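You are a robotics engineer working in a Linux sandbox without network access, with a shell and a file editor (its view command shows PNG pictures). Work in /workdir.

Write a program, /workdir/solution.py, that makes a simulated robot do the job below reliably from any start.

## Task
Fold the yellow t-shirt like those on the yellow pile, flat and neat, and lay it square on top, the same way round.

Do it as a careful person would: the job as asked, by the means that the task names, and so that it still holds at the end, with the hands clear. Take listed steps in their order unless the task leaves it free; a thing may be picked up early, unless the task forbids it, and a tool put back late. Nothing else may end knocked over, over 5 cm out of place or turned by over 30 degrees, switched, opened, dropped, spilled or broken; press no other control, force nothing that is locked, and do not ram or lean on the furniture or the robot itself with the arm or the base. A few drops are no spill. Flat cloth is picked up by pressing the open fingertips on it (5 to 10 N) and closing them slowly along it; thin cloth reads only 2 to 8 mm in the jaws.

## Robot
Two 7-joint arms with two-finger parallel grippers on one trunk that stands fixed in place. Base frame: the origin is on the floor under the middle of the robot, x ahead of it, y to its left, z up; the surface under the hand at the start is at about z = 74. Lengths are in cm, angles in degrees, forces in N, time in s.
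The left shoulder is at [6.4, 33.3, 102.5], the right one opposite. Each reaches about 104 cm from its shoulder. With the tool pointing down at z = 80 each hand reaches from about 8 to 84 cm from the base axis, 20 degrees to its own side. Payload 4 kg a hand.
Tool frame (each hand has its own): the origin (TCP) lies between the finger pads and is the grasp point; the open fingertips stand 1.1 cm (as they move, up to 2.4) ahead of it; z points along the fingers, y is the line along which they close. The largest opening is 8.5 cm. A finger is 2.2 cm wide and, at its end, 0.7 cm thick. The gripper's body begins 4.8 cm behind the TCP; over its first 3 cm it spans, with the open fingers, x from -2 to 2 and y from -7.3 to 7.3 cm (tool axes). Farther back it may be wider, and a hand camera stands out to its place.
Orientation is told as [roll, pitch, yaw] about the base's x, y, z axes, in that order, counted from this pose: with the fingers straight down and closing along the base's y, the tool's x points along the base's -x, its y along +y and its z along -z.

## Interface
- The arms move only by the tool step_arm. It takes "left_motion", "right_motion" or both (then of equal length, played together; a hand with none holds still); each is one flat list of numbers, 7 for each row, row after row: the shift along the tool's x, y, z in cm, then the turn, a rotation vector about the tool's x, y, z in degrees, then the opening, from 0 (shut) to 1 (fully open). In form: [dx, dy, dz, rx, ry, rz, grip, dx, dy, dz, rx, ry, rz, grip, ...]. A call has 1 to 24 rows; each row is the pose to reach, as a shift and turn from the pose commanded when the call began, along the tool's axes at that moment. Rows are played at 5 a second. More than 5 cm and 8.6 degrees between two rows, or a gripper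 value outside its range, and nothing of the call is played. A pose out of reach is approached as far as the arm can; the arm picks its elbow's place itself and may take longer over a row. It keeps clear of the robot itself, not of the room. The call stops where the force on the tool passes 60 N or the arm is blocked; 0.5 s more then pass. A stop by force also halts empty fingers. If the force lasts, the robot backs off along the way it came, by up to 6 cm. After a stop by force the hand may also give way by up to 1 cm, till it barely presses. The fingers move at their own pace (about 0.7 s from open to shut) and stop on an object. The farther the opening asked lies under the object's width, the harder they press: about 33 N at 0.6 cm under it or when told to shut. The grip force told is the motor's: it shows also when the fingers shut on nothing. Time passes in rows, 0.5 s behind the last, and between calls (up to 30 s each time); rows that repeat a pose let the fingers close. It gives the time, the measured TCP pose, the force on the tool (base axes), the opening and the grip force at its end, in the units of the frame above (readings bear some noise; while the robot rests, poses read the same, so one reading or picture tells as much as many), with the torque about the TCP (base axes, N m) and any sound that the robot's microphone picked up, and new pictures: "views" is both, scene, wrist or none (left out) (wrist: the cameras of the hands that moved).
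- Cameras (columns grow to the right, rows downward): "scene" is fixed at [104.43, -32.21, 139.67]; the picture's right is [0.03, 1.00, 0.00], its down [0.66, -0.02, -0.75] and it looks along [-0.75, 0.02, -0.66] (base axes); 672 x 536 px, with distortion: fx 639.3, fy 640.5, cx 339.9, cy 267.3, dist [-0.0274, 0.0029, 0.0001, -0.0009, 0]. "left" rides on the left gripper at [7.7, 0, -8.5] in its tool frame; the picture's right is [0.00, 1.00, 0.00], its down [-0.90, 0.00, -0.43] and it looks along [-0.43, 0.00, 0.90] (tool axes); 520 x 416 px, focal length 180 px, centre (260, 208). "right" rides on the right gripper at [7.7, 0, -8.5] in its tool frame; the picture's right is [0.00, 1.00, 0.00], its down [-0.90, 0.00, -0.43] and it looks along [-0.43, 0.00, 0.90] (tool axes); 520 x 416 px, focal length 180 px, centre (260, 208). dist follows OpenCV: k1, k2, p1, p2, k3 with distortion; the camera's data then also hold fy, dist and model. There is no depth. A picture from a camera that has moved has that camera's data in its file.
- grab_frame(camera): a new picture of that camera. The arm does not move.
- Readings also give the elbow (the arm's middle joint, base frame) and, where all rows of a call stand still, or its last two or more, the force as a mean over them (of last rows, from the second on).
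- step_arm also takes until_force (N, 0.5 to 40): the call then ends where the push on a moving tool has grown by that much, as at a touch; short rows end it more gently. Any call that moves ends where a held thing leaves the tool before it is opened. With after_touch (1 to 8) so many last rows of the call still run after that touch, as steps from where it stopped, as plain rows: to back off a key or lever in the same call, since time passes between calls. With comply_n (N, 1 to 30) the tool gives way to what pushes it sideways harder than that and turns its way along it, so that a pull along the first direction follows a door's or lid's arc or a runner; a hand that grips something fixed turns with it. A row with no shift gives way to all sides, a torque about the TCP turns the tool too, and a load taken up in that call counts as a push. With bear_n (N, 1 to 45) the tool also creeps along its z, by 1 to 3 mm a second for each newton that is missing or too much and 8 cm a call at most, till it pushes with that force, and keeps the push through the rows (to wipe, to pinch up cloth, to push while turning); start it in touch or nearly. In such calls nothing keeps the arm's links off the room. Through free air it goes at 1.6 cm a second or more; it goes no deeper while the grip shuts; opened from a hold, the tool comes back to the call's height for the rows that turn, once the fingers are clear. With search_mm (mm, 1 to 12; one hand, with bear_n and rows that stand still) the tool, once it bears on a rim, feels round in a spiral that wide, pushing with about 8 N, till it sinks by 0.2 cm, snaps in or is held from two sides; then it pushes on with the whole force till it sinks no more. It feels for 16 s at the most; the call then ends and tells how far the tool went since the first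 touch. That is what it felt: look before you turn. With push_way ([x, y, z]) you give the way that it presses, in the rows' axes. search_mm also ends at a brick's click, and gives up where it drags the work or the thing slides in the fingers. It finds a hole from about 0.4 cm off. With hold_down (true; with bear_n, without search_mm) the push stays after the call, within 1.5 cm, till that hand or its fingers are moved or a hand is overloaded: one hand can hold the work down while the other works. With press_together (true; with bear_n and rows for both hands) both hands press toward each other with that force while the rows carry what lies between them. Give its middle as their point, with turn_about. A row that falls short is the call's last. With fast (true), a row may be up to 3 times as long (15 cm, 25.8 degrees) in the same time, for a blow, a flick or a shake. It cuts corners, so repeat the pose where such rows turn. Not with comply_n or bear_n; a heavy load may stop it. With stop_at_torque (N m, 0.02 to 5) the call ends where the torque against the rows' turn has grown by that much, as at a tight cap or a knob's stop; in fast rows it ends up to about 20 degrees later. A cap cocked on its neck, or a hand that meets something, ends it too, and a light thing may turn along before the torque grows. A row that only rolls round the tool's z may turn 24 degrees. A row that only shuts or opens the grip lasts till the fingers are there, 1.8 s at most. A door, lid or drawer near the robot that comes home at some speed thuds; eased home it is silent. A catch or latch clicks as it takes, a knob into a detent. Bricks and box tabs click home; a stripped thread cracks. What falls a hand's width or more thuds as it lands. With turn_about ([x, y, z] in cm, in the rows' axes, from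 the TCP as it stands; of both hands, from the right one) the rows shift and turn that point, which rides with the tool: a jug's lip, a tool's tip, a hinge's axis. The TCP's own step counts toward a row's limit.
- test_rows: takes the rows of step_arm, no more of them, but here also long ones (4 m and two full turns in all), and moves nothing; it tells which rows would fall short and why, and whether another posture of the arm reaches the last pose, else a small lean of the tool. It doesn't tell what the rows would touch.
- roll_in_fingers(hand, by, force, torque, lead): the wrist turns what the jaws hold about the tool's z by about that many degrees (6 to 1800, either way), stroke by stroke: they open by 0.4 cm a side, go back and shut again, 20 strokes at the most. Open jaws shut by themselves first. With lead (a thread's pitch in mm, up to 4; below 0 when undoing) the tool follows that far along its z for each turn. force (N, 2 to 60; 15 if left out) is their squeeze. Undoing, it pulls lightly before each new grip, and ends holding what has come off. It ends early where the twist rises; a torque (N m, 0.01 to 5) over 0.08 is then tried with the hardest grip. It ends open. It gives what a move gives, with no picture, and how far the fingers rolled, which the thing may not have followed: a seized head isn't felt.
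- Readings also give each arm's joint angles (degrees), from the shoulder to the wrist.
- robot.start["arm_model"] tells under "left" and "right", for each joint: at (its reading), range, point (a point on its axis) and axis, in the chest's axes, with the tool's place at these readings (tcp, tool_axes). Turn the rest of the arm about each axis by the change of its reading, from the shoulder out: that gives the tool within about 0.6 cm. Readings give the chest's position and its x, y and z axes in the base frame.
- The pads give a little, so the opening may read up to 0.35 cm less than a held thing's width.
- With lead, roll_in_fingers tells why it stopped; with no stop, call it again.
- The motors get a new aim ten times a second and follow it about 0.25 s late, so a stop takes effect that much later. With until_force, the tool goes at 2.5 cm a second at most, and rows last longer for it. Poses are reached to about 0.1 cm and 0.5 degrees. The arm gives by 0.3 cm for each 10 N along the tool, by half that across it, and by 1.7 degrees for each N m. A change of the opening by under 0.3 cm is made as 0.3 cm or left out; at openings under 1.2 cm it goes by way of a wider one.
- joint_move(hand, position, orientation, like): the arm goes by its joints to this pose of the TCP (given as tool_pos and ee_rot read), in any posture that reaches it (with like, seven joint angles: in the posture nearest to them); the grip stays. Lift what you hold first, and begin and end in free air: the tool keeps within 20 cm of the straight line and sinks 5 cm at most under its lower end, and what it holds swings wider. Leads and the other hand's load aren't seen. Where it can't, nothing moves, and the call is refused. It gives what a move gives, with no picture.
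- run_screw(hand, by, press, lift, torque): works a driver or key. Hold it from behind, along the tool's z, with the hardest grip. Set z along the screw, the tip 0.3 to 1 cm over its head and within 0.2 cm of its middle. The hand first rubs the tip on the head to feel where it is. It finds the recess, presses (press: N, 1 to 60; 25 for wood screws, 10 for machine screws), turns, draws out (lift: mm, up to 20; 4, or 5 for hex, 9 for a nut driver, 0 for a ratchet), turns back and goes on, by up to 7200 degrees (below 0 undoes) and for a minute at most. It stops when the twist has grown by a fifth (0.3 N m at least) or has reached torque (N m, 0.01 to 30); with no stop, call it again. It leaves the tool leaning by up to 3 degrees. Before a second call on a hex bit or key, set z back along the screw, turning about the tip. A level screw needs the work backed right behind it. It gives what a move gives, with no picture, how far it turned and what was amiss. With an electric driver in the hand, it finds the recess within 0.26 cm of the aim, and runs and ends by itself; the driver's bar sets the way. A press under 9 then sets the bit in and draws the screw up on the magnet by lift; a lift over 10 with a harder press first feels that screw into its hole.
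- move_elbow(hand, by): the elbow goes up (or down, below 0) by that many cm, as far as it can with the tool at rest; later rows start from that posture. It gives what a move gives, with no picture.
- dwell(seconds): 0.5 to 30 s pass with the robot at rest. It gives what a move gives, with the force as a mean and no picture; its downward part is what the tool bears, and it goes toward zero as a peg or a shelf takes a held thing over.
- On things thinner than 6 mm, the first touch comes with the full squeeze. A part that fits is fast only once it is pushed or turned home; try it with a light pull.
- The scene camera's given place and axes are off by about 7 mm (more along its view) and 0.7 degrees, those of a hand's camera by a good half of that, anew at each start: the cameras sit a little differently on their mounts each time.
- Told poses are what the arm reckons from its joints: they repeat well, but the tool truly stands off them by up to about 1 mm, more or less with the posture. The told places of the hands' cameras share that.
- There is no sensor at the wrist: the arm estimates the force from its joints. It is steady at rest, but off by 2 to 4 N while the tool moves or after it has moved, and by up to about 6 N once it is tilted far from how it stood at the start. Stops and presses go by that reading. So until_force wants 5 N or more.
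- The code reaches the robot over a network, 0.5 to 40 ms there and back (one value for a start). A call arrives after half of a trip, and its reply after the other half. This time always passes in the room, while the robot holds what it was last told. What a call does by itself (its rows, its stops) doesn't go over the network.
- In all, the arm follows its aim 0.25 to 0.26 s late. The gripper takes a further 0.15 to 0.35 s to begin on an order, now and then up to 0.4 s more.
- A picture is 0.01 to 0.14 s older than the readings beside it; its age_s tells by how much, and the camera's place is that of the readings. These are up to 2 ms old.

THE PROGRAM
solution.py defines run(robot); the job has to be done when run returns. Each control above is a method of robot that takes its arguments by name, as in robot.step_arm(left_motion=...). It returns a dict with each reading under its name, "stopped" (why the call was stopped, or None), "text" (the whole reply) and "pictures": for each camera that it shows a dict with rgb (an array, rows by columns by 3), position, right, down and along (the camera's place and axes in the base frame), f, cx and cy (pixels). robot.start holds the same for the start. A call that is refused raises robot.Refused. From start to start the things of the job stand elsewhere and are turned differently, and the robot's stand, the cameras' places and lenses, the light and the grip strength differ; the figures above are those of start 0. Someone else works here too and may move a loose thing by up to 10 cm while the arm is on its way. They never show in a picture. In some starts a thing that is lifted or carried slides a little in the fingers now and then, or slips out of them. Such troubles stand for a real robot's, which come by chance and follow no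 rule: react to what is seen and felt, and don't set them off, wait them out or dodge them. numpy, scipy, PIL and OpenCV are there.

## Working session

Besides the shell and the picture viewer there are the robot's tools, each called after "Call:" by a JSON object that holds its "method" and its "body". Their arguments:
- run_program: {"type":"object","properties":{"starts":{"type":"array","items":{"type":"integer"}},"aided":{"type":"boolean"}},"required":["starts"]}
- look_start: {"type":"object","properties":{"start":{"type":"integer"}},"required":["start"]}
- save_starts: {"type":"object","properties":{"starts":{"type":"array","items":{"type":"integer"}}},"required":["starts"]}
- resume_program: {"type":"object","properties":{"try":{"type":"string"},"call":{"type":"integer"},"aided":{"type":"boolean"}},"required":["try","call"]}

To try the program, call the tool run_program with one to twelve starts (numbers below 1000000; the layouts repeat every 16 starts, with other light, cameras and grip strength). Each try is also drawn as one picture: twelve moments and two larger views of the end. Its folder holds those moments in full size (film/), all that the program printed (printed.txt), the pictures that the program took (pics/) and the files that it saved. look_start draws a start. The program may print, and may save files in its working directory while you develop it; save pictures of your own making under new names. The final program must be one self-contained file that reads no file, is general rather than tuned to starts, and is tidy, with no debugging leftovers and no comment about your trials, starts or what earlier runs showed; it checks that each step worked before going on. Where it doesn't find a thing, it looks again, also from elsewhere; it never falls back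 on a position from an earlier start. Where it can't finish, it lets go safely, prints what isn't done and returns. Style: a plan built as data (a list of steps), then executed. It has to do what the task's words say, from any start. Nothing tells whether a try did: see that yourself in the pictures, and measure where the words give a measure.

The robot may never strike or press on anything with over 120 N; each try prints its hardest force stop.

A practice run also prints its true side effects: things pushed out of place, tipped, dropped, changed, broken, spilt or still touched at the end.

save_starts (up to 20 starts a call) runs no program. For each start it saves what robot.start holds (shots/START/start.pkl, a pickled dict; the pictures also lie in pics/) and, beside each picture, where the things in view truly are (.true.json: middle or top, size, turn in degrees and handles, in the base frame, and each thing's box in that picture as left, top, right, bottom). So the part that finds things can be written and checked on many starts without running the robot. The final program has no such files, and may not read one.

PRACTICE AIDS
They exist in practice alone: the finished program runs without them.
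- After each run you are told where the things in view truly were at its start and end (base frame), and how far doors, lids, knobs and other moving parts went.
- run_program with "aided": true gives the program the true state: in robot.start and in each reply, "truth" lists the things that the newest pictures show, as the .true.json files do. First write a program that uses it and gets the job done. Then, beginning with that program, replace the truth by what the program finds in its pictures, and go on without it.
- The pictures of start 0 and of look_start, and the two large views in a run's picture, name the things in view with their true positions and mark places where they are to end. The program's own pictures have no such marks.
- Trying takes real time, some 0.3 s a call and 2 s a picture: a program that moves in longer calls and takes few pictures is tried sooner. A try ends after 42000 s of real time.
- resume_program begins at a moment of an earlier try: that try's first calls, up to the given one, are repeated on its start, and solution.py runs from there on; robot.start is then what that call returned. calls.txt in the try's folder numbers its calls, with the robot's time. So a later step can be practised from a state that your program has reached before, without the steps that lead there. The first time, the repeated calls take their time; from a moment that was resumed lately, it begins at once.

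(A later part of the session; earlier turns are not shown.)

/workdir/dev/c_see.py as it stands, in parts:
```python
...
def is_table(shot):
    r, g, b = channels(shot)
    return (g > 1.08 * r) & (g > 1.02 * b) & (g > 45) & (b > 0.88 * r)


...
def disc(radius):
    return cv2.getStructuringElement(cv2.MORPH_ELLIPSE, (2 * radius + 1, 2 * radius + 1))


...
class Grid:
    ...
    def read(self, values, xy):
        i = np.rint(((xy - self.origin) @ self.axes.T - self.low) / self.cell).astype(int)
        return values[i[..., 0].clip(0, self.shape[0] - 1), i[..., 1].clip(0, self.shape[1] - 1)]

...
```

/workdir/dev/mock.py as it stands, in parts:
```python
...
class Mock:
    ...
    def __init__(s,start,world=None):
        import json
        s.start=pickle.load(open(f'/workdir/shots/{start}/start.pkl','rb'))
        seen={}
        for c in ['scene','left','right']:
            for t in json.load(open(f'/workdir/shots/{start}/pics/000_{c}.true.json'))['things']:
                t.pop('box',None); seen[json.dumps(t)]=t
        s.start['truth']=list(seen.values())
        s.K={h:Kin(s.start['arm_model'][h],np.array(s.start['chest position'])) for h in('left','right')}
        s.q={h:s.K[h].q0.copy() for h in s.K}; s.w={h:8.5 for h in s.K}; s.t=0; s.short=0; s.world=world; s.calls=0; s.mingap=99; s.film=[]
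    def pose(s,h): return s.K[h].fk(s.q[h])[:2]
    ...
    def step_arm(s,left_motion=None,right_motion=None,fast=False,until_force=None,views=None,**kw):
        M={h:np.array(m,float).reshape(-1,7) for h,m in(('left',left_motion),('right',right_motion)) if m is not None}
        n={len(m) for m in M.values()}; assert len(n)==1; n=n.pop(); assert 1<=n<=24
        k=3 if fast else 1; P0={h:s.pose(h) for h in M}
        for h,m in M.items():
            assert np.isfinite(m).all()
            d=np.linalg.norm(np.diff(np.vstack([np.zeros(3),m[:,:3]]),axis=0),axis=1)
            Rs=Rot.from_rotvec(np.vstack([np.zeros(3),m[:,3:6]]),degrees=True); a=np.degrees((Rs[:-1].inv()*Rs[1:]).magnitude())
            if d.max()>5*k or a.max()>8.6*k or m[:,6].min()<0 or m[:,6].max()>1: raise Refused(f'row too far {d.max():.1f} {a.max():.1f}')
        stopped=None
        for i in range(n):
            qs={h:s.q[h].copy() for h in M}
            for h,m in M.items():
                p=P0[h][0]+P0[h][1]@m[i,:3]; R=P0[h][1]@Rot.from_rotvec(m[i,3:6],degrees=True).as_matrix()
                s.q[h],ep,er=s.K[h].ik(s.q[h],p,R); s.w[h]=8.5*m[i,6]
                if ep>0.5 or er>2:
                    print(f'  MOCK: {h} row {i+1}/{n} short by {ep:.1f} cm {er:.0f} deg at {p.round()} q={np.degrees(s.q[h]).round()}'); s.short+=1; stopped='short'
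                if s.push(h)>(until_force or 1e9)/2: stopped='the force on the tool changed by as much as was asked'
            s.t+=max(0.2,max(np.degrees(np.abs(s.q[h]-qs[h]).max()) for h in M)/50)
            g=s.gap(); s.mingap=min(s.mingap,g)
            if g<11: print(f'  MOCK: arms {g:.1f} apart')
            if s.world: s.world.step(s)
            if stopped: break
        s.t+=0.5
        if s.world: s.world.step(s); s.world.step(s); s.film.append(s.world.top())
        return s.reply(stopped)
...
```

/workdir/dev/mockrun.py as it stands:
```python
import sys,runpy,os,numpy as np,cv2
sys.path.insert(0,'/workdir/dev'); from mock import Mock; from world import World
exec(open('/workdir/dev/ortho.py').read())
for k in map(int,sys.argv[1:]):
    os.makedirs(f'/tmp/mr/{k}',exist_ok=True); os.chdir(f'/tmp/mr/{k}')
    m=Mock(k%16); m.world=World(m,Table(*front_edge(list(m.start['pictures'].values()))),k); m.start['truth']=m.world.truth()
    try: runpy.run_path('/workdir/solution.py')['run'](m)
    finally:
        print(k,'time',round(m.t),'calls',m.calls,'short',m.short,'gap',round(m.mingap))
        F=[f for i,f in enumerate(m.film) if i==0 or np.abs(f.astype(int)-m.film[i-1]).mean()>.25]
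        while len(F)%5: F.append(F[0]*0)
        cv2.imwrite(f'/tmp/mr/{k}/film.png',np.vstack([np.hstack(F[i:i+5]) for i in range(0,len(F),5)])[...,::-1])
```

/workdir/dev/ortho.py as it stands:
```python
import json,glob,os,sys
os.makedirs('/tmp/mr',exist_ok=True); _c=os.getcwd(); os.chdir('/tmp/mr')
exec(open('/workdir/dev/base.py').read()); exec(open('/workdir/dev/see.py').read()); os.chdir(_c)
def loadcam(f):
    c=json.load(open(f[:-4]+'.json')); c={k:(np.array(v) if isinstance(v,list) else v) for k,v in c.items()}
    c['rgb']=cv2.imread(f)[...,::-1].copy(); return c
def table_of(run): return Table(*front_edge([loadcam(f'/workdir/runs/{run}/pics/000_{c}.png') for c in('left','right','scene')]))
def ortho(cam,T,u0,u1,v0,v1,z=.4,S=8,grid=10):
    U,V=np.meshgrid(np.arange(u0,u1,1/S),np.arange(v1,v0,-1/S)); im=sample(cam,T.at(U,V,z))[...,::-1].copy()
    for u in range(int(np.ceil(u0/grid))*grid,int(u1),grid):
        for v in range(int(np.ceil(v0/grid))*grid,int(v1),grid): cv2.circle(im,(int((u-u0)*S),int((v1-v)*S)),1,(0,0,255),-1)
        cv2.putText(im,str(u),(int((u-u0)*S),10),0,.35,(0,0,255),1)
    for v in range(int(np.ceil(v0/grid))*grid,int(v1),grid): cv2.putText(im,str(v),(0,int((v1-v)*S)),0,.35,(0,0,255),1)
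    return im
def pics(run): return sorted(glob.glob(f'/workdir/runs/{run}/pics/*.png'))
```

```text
    l: [71.6, -11.3, 106.8] head -34 lean 32 F[0, 0, 0] w8.5 q[39, 46, 16, 38, -15, 65, 6] 
    r: [53.5, -53.3, 115.9] head -23 lean 12 F[0, 0, 0] w8.5 q[-25, 19, -2, 59, 1, 89, 0]
   tip [77.5, -41.9] 0.22012578 neck [72.6, -41.5, 76.0]
   pinch right at [76.0, -42.8] head -8 lean 0 stop True dz -0.25 F 0 6.0 10.6 more 0.15 width 0.36
[9] tip t=10.4 
    l: [71.6, -11.3, 106.8] head -34 lean 32 F[0, 0, 0] w8.5 q[39, 46, 16, 38, -15, 65, 6] 
    r: [76.0, -42.8, 74.0] head -8 lean 1 F[0, 0, np.float64(10.6)] w0.36 q[-8, 72, -1, 33, 1, 74, 0]
   tail plan [65.0, -27.5] -82.50000000000001 0.9649402525220079
[11] tail laid t=17.9 
    l: [58.6, -20.8, 91.4] head -46 lean 18 F[0, 0, 0] w8.5 q[46, 54, 0, 45, 0, 64, 0] 
    r: [71.0, -73.1, 84.0] head -32 lean 10 F[0, 0, 0] w0.36 q[-31, 68, 6, 26, -6, 76, 2]
   truth {'own_corners': [[64.9, -26.7, 74.1], [66.8, -31.1, 74.1], [66.2, -58.5, 74.1], [68.5, -42.1, 74.1]], 'neck': [71.2, -69.2, 78.3], 'lies_open': 0, 'top_z': np.float64(84.37866940736465), 'cor
   pinch left at [65.6, -28.7] head -46 lean 26 stop True dz -0.22 F 0 5.5 11.7 more 0.24 width 0.36
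[17] tail t=22.3 
    l: [65.7, -28.7, 74.4] head -46 lean 27 F[0, 0, np.float64(11.7)] w0.36 q[46, 76, 0, 30, 0, 47, 0] 
    r: [71.0, -73.1, 84.0] head -32 lean 10 F[0, 0, 0] w0.36 q[-31, 68, 6, 26, -6, 76, 2]
   span 46.728006071430315
   place cost 1.3 turn 22 A [37.5, -45.0] e -61
   place cost 0.7 turn 22 A [57.5, -25.0] e -61
[19] laid t=28.7 
    l: [57.5, -25.0, 75.6] head -24 lean 14 F[0, 0, 0] w0.36 q[52, 72, 5, 33, 2, 63, -28] 
    r: [80.4, -65.7, 75.7] head -9 lean 20 F[0, 0, 0] w0.36 q[-27, 72, -4, 33, -3, 55, 19]
[21] look t=32.4 
    l: [57.5, -25.0, 75.6] head -24 lean 14 F[0, 0, 0] w0.36 q[52, 72, 5, 33, 2, 63, -28] 
    r: [47.3, -46.7, 103.8] head -18 lean 12 F[0, 0, 0] w8.5 q[-20, 8, -2, 96, 0, 64, 0]
   truth {'own_corners': [[56.2, -26.2, 74.1], [40.0, -47.1, 74.1], [63.1, -74.5, 74.1], [47.0, -59.4, 74.1]], 'neck': [73.5, -66.2, 74.1], 'lies_open': 0, 'top_z': np.float64(76.38993688369821), 'cor
   corner [40.1, -47.1] far 28.134720542418755 held 0 1.7691806012954108 off truth 0.10233511655270008
   pinch right at [42.1, -46.9] head -21 lean 0 stop True dz -0.22 F 0 5.4 10.0 more 0.15 width 0.36
[26] hem t=36.8 
    l: [57.5, -25.0, 75.6] head -24 lean 14 F[0, 0, 0] w0.36 q[52, 72, 5, 33, 2, 63, -28] 
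    r: [42.1, -46.9, 74.0] head -21 lean 0 F[0, 0, np.float64(10.0)] w0.36 q[-21, 38, 0, 118, 0, 24, 0]
   place cost 2.2 turn 75 A [40.0, -45.0] e -50
   place cost 15.9 turn 98 A [42.5, -52.5] e -28
[28] laid t=46.1 
    l: [40.0, -45.0, 75.5] head -27 lean 36 F[0, 0, 0] w0.36 q[81, 78, 22, 30, 9, 51, -58] 
    r: [57.9, -66.5, 74.9] head 52 lean 0 F[0, 0, 0] w0.36 q[-36, 58, -6, 65, 6, 57, 81]
[30] look t=50.0 
    l: [41.0, -27.1, 96.0] head -67 lean 20 F[0, 0, 0] w8.5 q[55, 41, -7, 62, 2, 57, 6] 
    r: [56.4, -40.9, 111.8] head -9 lean 12 F[0, 0, 0] w8.5 q[-9, 18, 1, 69, 0, 81, 0]
   truth {'own_corners': [[41.7, -43.8, 74.1], [58.1, -63.6, 74.1], [83.7, -43.7, 74.1], [69.8, -25.0, 74.1]], 'neck': [81.0, -28.5, 74.1], 'lies_open': 0, 'top_z': np.float64(76.11066762797545), 'cor
   flat: hem 25.709920264364886 len 40.02811511925086 area 1362.5 face 1.0
   pinch left at [73.9, -22.3] head -4 lean 40 stop True dz -0.22 F 0 6.1 12.2 more 0.28 width 0.36
   pinch right at [43.1, -47.3] head 40 lean 0 stop True dz -0.22 F 0 6.2 10.0 more 0.15 width 0.36
[36] first side t=55.4 
    l: [73.1, -23.0, 74.6] head -4 lean 40 F[0, 0, np.float64(12.2)] w0.36 q[55, 80, 25, 30, 9, 45, -57] 
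    r: [43.1, -47.2, 74.0] head 40 lean 0 F[0, 0, np.float64(10.0)] w0.36 q[-25, 38, -5, 116, 7, 26, 54]
   place cost 10.9 turn 60 A [52.5, -30.0] e -81
[38] laid t=63.5 
    l: [52.5, -30.0, 75.6] head 1 lean 26 F[0, 0, 0] w0.36 q[67, 75, 18, 31, 6, 64, -68] 
    r: [58.6, -68.1, 75.1] head 86 lean 0 F[0, 0, 0] w0.36 q[-38, 59, -8, 61, 8, 60, 115]
[40] look t=68.1 
    l: [49.5, -12.4, 96.0] head -54 lean 20 F[0, 0, 0] w8.5 q[39, 32, -8, 79, 2, 50, 7] 
    r: [61.2, -45.1, 105.8] head -12 lean 12 F[0, 0, 0] w8.5 q[-8, 26, 7, 68, -4, 74, 3]
   truth {'own_corners': [[64.6, -69.4, 74.1], [82.8, -67.6, 74.1], [86.6, -32.1, 74.1], [70.4, -31.5, 74.1]], 'neck': [62.4, -26.4, 74.1], 'lies_open': 0, 'top_z': np.float64(76.26797751184324), 'cor
   fold edge [-0.00494505  2.02252747]
   pinch left at [72.5, -26.3] head -67 lean 38 stop True dz -0.22 F 0 5.1 11.4 more 0.28 width 0.36
   pinch right at [78.7, -66.4] head -79 lean 30 stop True dz -0.22 F 0 6.0 11.2 more 0.25 width 0.36
[46] second side t=73.6 
    l: [72.5, -26.6, 74.6] head -67 lean 38 F[0, 0, np.float64(11.4)] w0.36 q[31, 80, -18, 28, -6, 41, 42] 
    r: [78.7, -66.4, 74.5] head -79 lean 31 F[0, 0, np.float64(11.2)] w0.36 q[-9, 77, 23, 30, 6, 61, -70]
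[47] laid t=76.7 
    l: [72.0, -26.7, 76.2] head -67 lean 38 F[0, 0, 0] w0.36 q[31, 78, -18, 30, -6, 41, 41] 
    r: [78.2, -66.4, 76.0] head -75 lean 26 F[0, 0, 0] w0.36 q[-12, 75, 18, 30, 6, 63, -62]
[49] look t=80.4 
    l: [65.6, -10.0, 96.0] head -42 lean 20 F[0, 0, 0] w8.5 q[34, 48, -2, 49, -2, 64, 8] 
    r: [58.6, -46.0, 101.8] head -14 lean 12 F[0, 0, 0] w8.5 q[-19, 24, -7, 79, 3, 66, -2]
   truth {'own_corners': [[64.6, -69.4, 74.1], [75.8, -67.3, 74.1], [60.6, -35.6, 74.1], [70.4, -31.5, 74.1]], 'neck': [62.5, -26.2, 74.5], 'lies_open': 0, 'top_z': np.float64(76.40845656034901), 'cor
   strip length 42.5 widths [18.6, 18.0, 17.5, 17.1, 17.5, 18.2]
   pinch left at [60.1, -48.3] head -52 lean 54 stop True dz -0.70 F 0 7.9 15.2 more 0.31 width 0.36
   pinch right at [73.5, -46.2] head 9 lean 0 stop True dz -0.70 F 0 7.8 12.5 more 0.15 width 0.36
[55] half t=85.8 
    l: [61.7, -48.1, 74.6] head -52 lean 55 F[0, 0, np.float64(15.2)] w0.36 q[58, 86, 8, 25, 2, 15, -12] 
    r: [73.5, -46.2, 73.9] head 9 lean 0 F[0, 0, np.float64(12.5)] w0.36 q[-12, 69, -3, 41, 3, 70, 19]
   place cost 5.3 turn -30 A [52.5, -47.5] e -21
[56] laid t=90.5 
    l: [52.5, -47.5, 76.8] head -70 lean 42 F[0, 0, 0] w0.36 q[54, 79, -11, 29, -1, 32, 18] 
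    r: [63.7, -51.8, 75.9] head -23 lean 12 F[0, 0, 0] w0.36 q[-19, 66, 0, 46, -1, 80, -4]
[58] look t=94.1 
    l: [51.5, -29.6, 96.0] head -60 lean 20 F[0, 0, 0] w8.5 q[52, 56, -3, 32, 0, 72, 7] 
    r: [54.1, -39.4, 95.8] head -7 lean 12 F[0, 0, 0] w8.5 q[-12, 19, -6, 98, 2, 52, -2]
   truth {'own_corners': [[62.9, -27.9, 74.1], [71.9, -31.6, 74.1], [72.4, -34.0, 74.1], [59.5, -28.2, 74.1]], 'neck': [65.0, -28.2, 74.1], 'lies_open': 0, 'top_z': np.float64(76.96080362006158), 'cor
   package 18.0 22.5 area 404.125
   pinch right at [58.7, -46.7] head -20 lean 0 stop False dz -0.70 F 0 0 7.5 more 0.50 width 0.36
[64] package t=99.2 
    l: [51.5, -29.6, 96.0] head -60 lean 20 F[0, 0, 0] w8.5 q[52, 56, -3, 32, 0, 72, 7] 
    r: [58.7, -46.7, 74.1] head -20 lean 0 F[0, 0, np.float64(7.5)] w0.36 q[-15, 50, 0, 85, 0, 45, -5]
[69] on pile t=107.0 
    l: [51.5, -29.6, 96.0] head -60 lean 20 F[0, 0, 0] w8.5 q[52, 56, -3, 32, 0, 72, 7] 
    r: [37.3, -74.5, 82.2] head -126 lean 0 F[0, 0, 0] w0.36 q[-49, 40, 7, 88, -6, 52, -69]
[71] look t=110.6 
    l: [51.5, -29.6, 96.0] head -60 lean 20 F[0, 0, 0] w8.5 q[52, 56, -3, 32, 0, 72, 7] 
    r: [40.1, -74.5, 97.8] head -51 lean 12 F[0, 0, 0] w8.5 q[-56, 24, -8, 85, 4, 58, -3]
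   truth {'own_corners': [[56.2, -80.7, 80.3], [54.9, -83.5, 80.3], [56.1, -82.1, 80.3], [58.0, -79.6, 80.3]], 'neck': [49.1, -84.1, 80.3], 'lies_open': 0, 'top_z': np.float64(82.87788047342568), 'cor
   pile {'name': 'folded yellow t-shirt', 'centre': [45.0, -80.5, 79.2], 'size': [18.9, 22.9, 2.1], 'yaw': -128.0, 'tilt': 0, 'foot_top_z': [78.2, 80.2]}
real	0m13.399s
user	0m12.939s
sys	0m0.484s
```

View /tmp/mr/4/film.png

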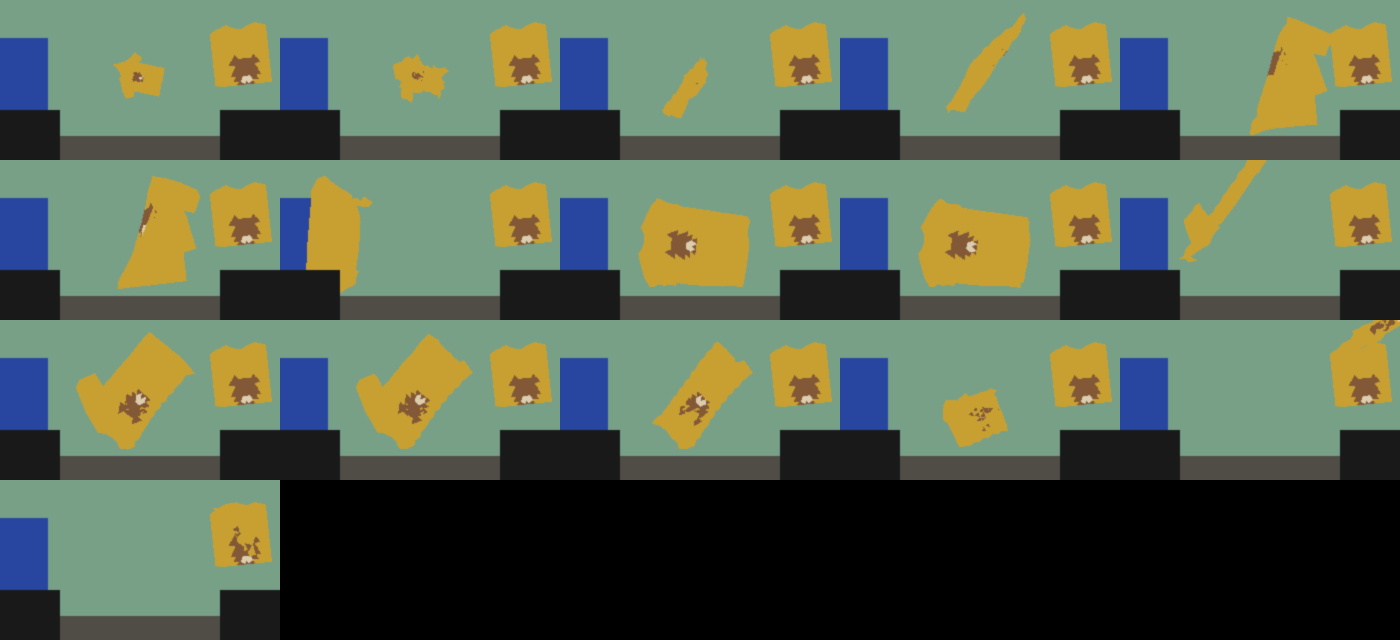

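```bash
cd /workdir; sed -i "s/if g<11: print(f'  MOCK: arms {g:.1f} apart')/if g<13: s.near[s.calls+1]=min(s.near.get(s.calls+1,99),round(g))/; s/s.mingap=99;/s.mingap=99; s.near={};/" dev/mock.py; sed -i "s/'gap',round(m.mingap))/'gap',round(m.mingap),m.near)/" dev/mockrun.py
(python3 dev/mockrun.py 0 1 2 3 4 5 6 7 > /tmp/o1 2>&1 & python3 dev/mockrun.py 8 9 10 11 12 13 14 15 > /tmp/o2 2>&1; wait); cat /tmp/o1 /tmp/o2 | cut -c1-170; for k in $(seq 0 15); do echo $k $(grep -o "place cost [0-9.]*" /tmp/mr/$k/log.txt | cut -c12-) L: $(grep "pinch left" /tmp/mr/$k/log.txt | grep -o "lean [0-9]*" | cut -c6-) $(grep -o "^\[[0-9]*\]" /tmp/mr/$k/log.txt | tr -d '[]'); done
```

```text
/workdir/solution.py:432: RuntimeWarning: Mean of empty slice.
  return shots[-1], ROOM.xy[heap].mean(0)
numpy/_core/_methods.py:136: RuntimeWarning: invalid value encountered in d
  ret = um.true_divide(
numpy/linalg/_linalg.py:2431: RuntimeWarning: invalid value encountered in 
  r = _umath_linalg.det(a, signature=signature)
0 time 106 calls 72 short 0 gap 6 {28: 11, 29: 6, 30: 6, 52: 11, 56: 11}
failed TypeError('expected non-empty vector for x')
1 time 66 calls 42 short 0 gap 5 {28: 10, 29: 5, 30: 5}
  MOCK: right row 9/19 short by 1.3 cm 2 deg at [  7. -33. 114.] q=[ -35.  -12.   22.  117.   -3.  117. -112.]
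failed LinAlgError('SVD did not converge')
2 time 5 calls 3 short 1 gap 28 {}
3 time 111 calls 71 short 0 gap 5 {27: 11, 28: 6, 29: 6, 51: 5, 52: 7, 53: 9, 54: 10, 55: 9, 57: 12}
4 time 111 calls 72 short 0 gap 6 {28: 11, 29: 6, 30: 6, 58: 12}
  MOCK: right presses 111 N
  MOCK: right presses 43 N
  MOCK: left row 19/24 short by 4.2 cm 4 deg at [ 93. -19. 110.] q=[ 24.  87. -67.   2. -25.  29. -11.]
failed RuntimeError('stopped')
5 time 60 calls 37 short 1 gap 6 {28: 12, 29: 6, 30: 6}
  MOCK: right presses 116 N
  MOCK: right presses 116 N
  MOCK: right presses 115 N
  MOCK: right presses 113 N
  MOCK: right presses 111 N
  MOCK: right presses 43 N
6 time 106 calls 71 short 0 gap 1 {27: 12, 28: 7, 29: 6, 32: 1, 33: 4, 34: 6, 35: 7, 36: 5}
7 time 109 calls 72 short 0 gap 8 {29: 8, 30: 8, 52: 8, 53: 10, 54: 12, 56: 12, 58: 13}
8 time 107 calls 71 short 0 gap 9 {32: 9, 33: 10, 34: 11, 35: 12, 36: 12}
9 time 111 calls 72 short 0 gap 6 {28: 12, 29: 6, 30: 6, 58: 11}
  MOCK: right presses 78 N
  MOCK: right presses 101 N
  MOCK: right presses 116 N
  MOCK: right presses 116 N
  MOCK: right presses 115 N
  MOCK: right presses 113 N
  MOCK: right presses 111 N
  MOCK: right presses 44 N
  MOCK: right presses 87 N
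10 time 107 calls 71 short 0 gap 12 {55: 12}
  MOCK: right presses 109 N
  MOCK: right presses 107 N
  MOCK: right presses 39 N
11 time 113 calls 73 short 0 gap 6 {28: 11, 29: 6, 30: 6, 58: 12}
12 time 106 calls 72 short 0 gap 2 {28: 13, 29: 8, 30: 8, 33: 2, 34: 3, 35: 5, 36: 6, 37: 6}
13 time 107 calls 72 short 0 gap 1 {28: 9, 29: 4, 30: 4, 33: 1, 34: 1, 35: 4, 36: 5, 37: 4, 52: 13}
14 time 110 calls 72 short 0 gap 6 {28: 11, 29: 6, 30: 6, 58: 12}
  MOCK: right presses 36 N
  MOCK: right presses 80 N
failed TypeError('expected non-empty vector for x')
15 time 69 calls 42 short 0 gap 1 {18: 4, 37: 1, 38: 10}
0 1.0 0.5 1.4 9.1 5.1 6.0 L: 16 8 6 50 1 9 11 17 19 21 26 28 30 36 38 40 46 47 49 55 56 58 64 69 71
1 0.7 0.4 1.1 6.6 44.6 L: 10 40 1 9 11 17 19 21 26 28 30 36 38 40
2 L: 1
3 0.8 0.4 1.3 7.8 8.0 5.7 L: 18 28 38 1 9 11 17 18 20 25 27 29 35 37 39 45 46 48 54 55 57 63 68 70
4 1.3 0.7 2.2 15.9 10.9 5.3 L: 26 40 38 54 1 9 11 17 19 21 26 28 30 36 38 40 46 47 49 55 56 58 64 69 71
5 0.9 0.5 2.2 14.6 8.3 L: 22 40 1 9 11 17 19 21 26 28 30 36 37
6 1.0 0.5 1.4 7.9 7.5 4.9 L: 14 36 30 44 1 9 11 17 18 20 25 27 29 35 37 39 45 46 48 54 55 57 63 68 70
7 1.3 0.7 2.0 17.4 11.3 10.6 L: 26 30 30 40 1 9 11 17 19 21 26 28 30 36 38 40 46 47 49 55 56 58 64 69 71
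8 1.5 1.4 3.5 1.8 5.2 6.0 L: 0 12 38 8 1 9 11 17 18 20 25 27 29 35 37 39 45 46 48 54 55 57 63 68 70
9 1.3 0.7 2.2 14.7 8.2 6.3 L: 22 40 40 50 1 9 11 17 19 21 26 28 30 36 38 40 46 47 49 55 56 58 64 69 71
10 0.7 0.9 2.4 4.1 5.6 7.1 L: 4 38 40 1 9 11 17 18 20 25 27 29 35 37 39 45 46 48 54 55 57 63 68 70
11 0.9 0.4 1.6 7.3 4.9 5.8 L: 16 34 36 42 1 9 11 17 19 21 26 28 30 36 38 40 46 47 49 55 56 58 64 70 72
12 1.4 0.9 1.9 15.1 10.4 3.9 L: 26 36 40 50 1 9 11 17 19 21 26 28 30 36 38 40 46 47 49 55 56 58 64 69 71
13 0.5 0.3 1.2 5.8 5.8 5.3 L: 14 32 28 44 1 9 11 17 19 21 26 28 30 36 38 40 46 47 49 55 56 58 64 69 71
14 0.9 0.5 2.2 14.9 7.9 5.1 L: 24 40 40 46 1 9 11 17 19 21 26 28 30 36 38 40 46 47 49 55 56 58 64 69 71
15 1.0 0.8 5.6 8.9 78.5 L: 10 50 1 9 11 17 19 21 26 28 30 36 38 40
```

```bash
cd /workdir; python3 - <<'E'
import cv2,numpy as np
ims=[cv2.resize(cv2.imread(f'/tmp/mr/{k}/map.png'),None,fx=.6,fy=.6)[::-1,::-1] for k in range(16)]
for k,im in enumerate(ims): ims[k]=cv2.putText(im.copy(),str(k),(5,20),0,.6,(255,255,255),2)
cv2.imwrite('pics/v.png',np.vstack([np.hstack(ims[i:i+4]) for i in range(0,16,4)]))
E
grep -v truth /tmp/mr/5/log.txt | tail -22 | cut -c1-150; grep -v truth /tmp/mr/1/log.txt | sed -n '/\[30\]/,/\[38\]/p' | cut -c1-150
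```

```text
   pinch left at [75.2, -23.0] head -9 lean 40 stop True dz -0.22 F 0 4.5 13.1 more 0.32 width 0.36
   pinch right at [43.5, -45.7] head 37 lean 0 stop True dz -0.22 F 0 4.2 11.2 more 0.21 width 0.36
[36] first side t=55.0 
    l: [74.0, -23.8, 74.5] head -9 lean 40 F[0, 0, np.float64(13.1)] w0.36 q[54, 80, 23, 30, 8, 42, -51] 
    r: [43.5, -45.6, 73.9] head 37 lean 0 F[0, 0, np.float64(11.2)] w0.36 q[-22, 38, -5, 116, 7, 26, 49]
   place cost 8.3 turn 60 A [55.0, -25.0] e -84
   STOP 37 short
[37] laid t=60.4 
    l: [92.2, -24.1, 108.3] head 137 lean 92 F[0, 0, 0] w0.36 q[24, 87, -66, 2, -25, 29, -11] 
    r: [98.5, -58.4, 110.0] head 104 lean 59 F[0, 0, 0] w0.36 q[-17, 60, -8, 24, 9, 38, 104]
Traceback (most recent call last):
  File "/workdir/solution.py", line 535, in run
    try: steps(J, w, rise2, back2, grip)
         ~~~~~^^^^^^^^^^^^^^^^^^^^^^^^^^
  File "/workdir/solution.py", line 597, in steps
    J.lay(A, E, N, span, 34, 0.8)
    ~~~~~^^^^^^^^^^^^^^^^^^^^^^^^
  File "/workdir/solution.py", line 509, in lay
    if st: raise RuntimeError('stopped')
           ^^^^^^^^^^^^^^^^^^^^^^^^^^^^^
RuntimeError: stopped

[30] look t=49.4 
    l: [38.6, -22.1, 96.0] head -67 lean 20 F[0, 0, 0] w8.5 q[52, 34, -10, 76, 4, 51, 5] 
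    r: [53.9, -37.2, 111.8] head -5 lean 12 F[0, 0, 0] w8.5 q[-8, 14, -3, 75, 1, 80, 0]
   flat: hem 30.72100258780628 len 27.02785600080036 area 972.875 face 1.0
   pinch left at [47.0, -33.1] head -119 lean 40 stop True dz 0.25 F 0 0 8.6 more 0.57 width 0.36
   pinch right at [41.3, -41.7] head -123 lean -22 stop True dz 0.25 F 0 11.4 15.4 more 0.08 width 0.36
[36] first side t=54.8 
    l: [46.9, -33.2, 74.7] head -119 lean 40 F[0, 0, np.float64(8.6)] w0.36 q[35, 79, -32, 36, -10, 58, 84] 
    r: [41.3, -41.6, 74.1] head -123 lean 22 F[0, 0, np.float64(15.4)] w0.36 q[-41, 39, -9, 126, -48, 22, -43]
   place cost 44.6 turn 45 A [52.5, -25.0] e -79
[38] laid t=62.9 
```

View /workdir/pics/v.png

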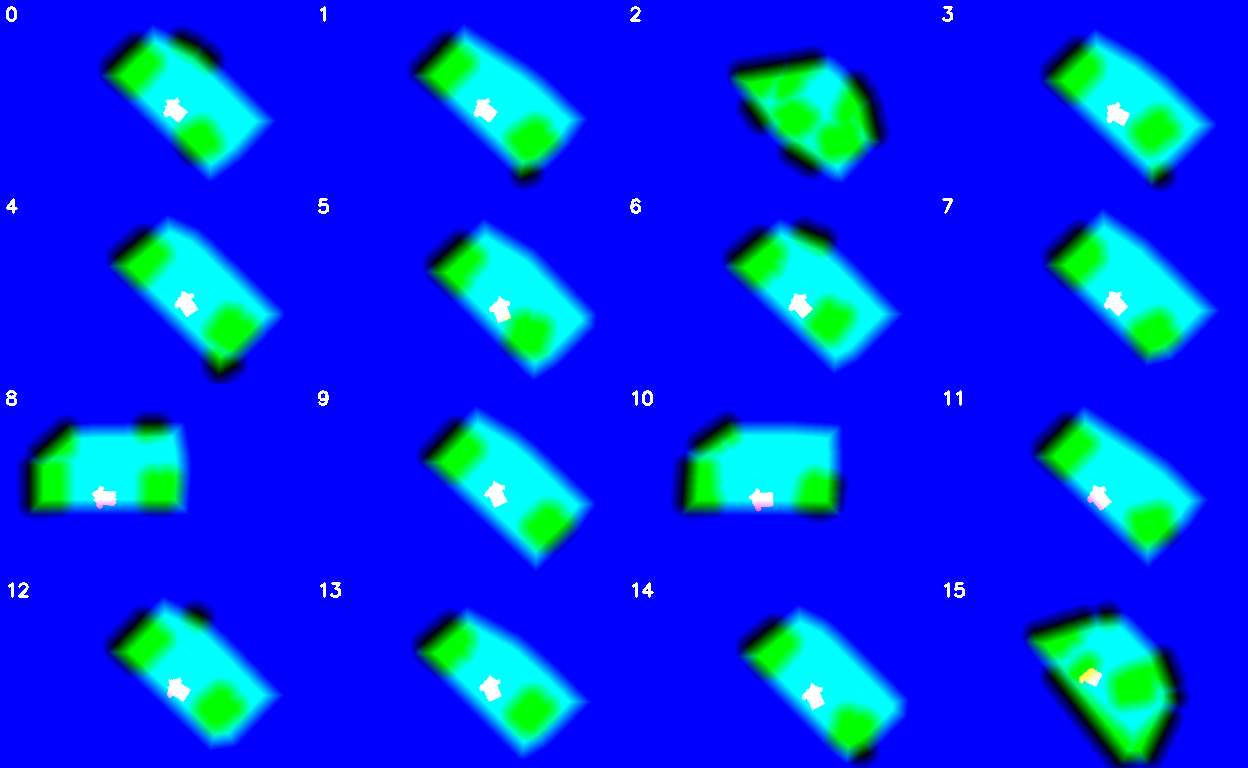

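```bash
cd /workdir; cat > dev/load.py <<'E'
import json,glob,os,sys,pickle
os.makedirs('/tmp/mr',exist_ok=True); _c=os.getcwd(); os.chdir('/tmp/mr')
for _f in ('a_head','b_arm','c_see'): exec(open(f'/workdir/dev/{_f}.py').read())
os.chdir(_c)
def loadcam(f):
    c=json.load(open(f[:-4]+'.json')); c={k:(np.array(v) if isinstance(v,list) else v) for k,v in c.items()}
    c['rgb']=cv2.imread(f)[...,::-1].copy(); return c
def pics(run): return sorted(glob.glob(f'/workdir/runs/{run}/pics/*.png'))
def starts(k): return [loadcam(f'/workdir/shots/{k}/pics/000_{c}.png') for c in ('scene','left','right')]
def tile(ims,cols,out='/workdir/pics/v.png'):
    h=max(i.shape[0] for i in ims); w=max(i.shape[1] for i in ims)
    ims=[np.pad(i,((0,h-i.shape[0]),(0,w-i.shape[1]),(0,0))) for i in ims]
    while len(ims)%cols: ims.append(ims[0]*0)
    cv2.imwrite(out,np.vstack([np.hstack(ims[i:i+cols]) for i in range(0,len(ims),cols)]))
E
python3 - <<'E'
exec(open('/workdir/dev/load.py').read())
ims=[]
for k in (2,15):
    for c in starts(k):
        im=c['rgb'][...,::-1].copy(); m=is_table(c); e=m&~(cv2.erode(m.astype(np.uint8),disc(1))>0); im[e]=(0,0,255)
        ims.append(cv2.resize(im,(420,336),interpolation=cv2.INTER_AREA))
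tile(ims,3)
E
```

```text
(no output)
```

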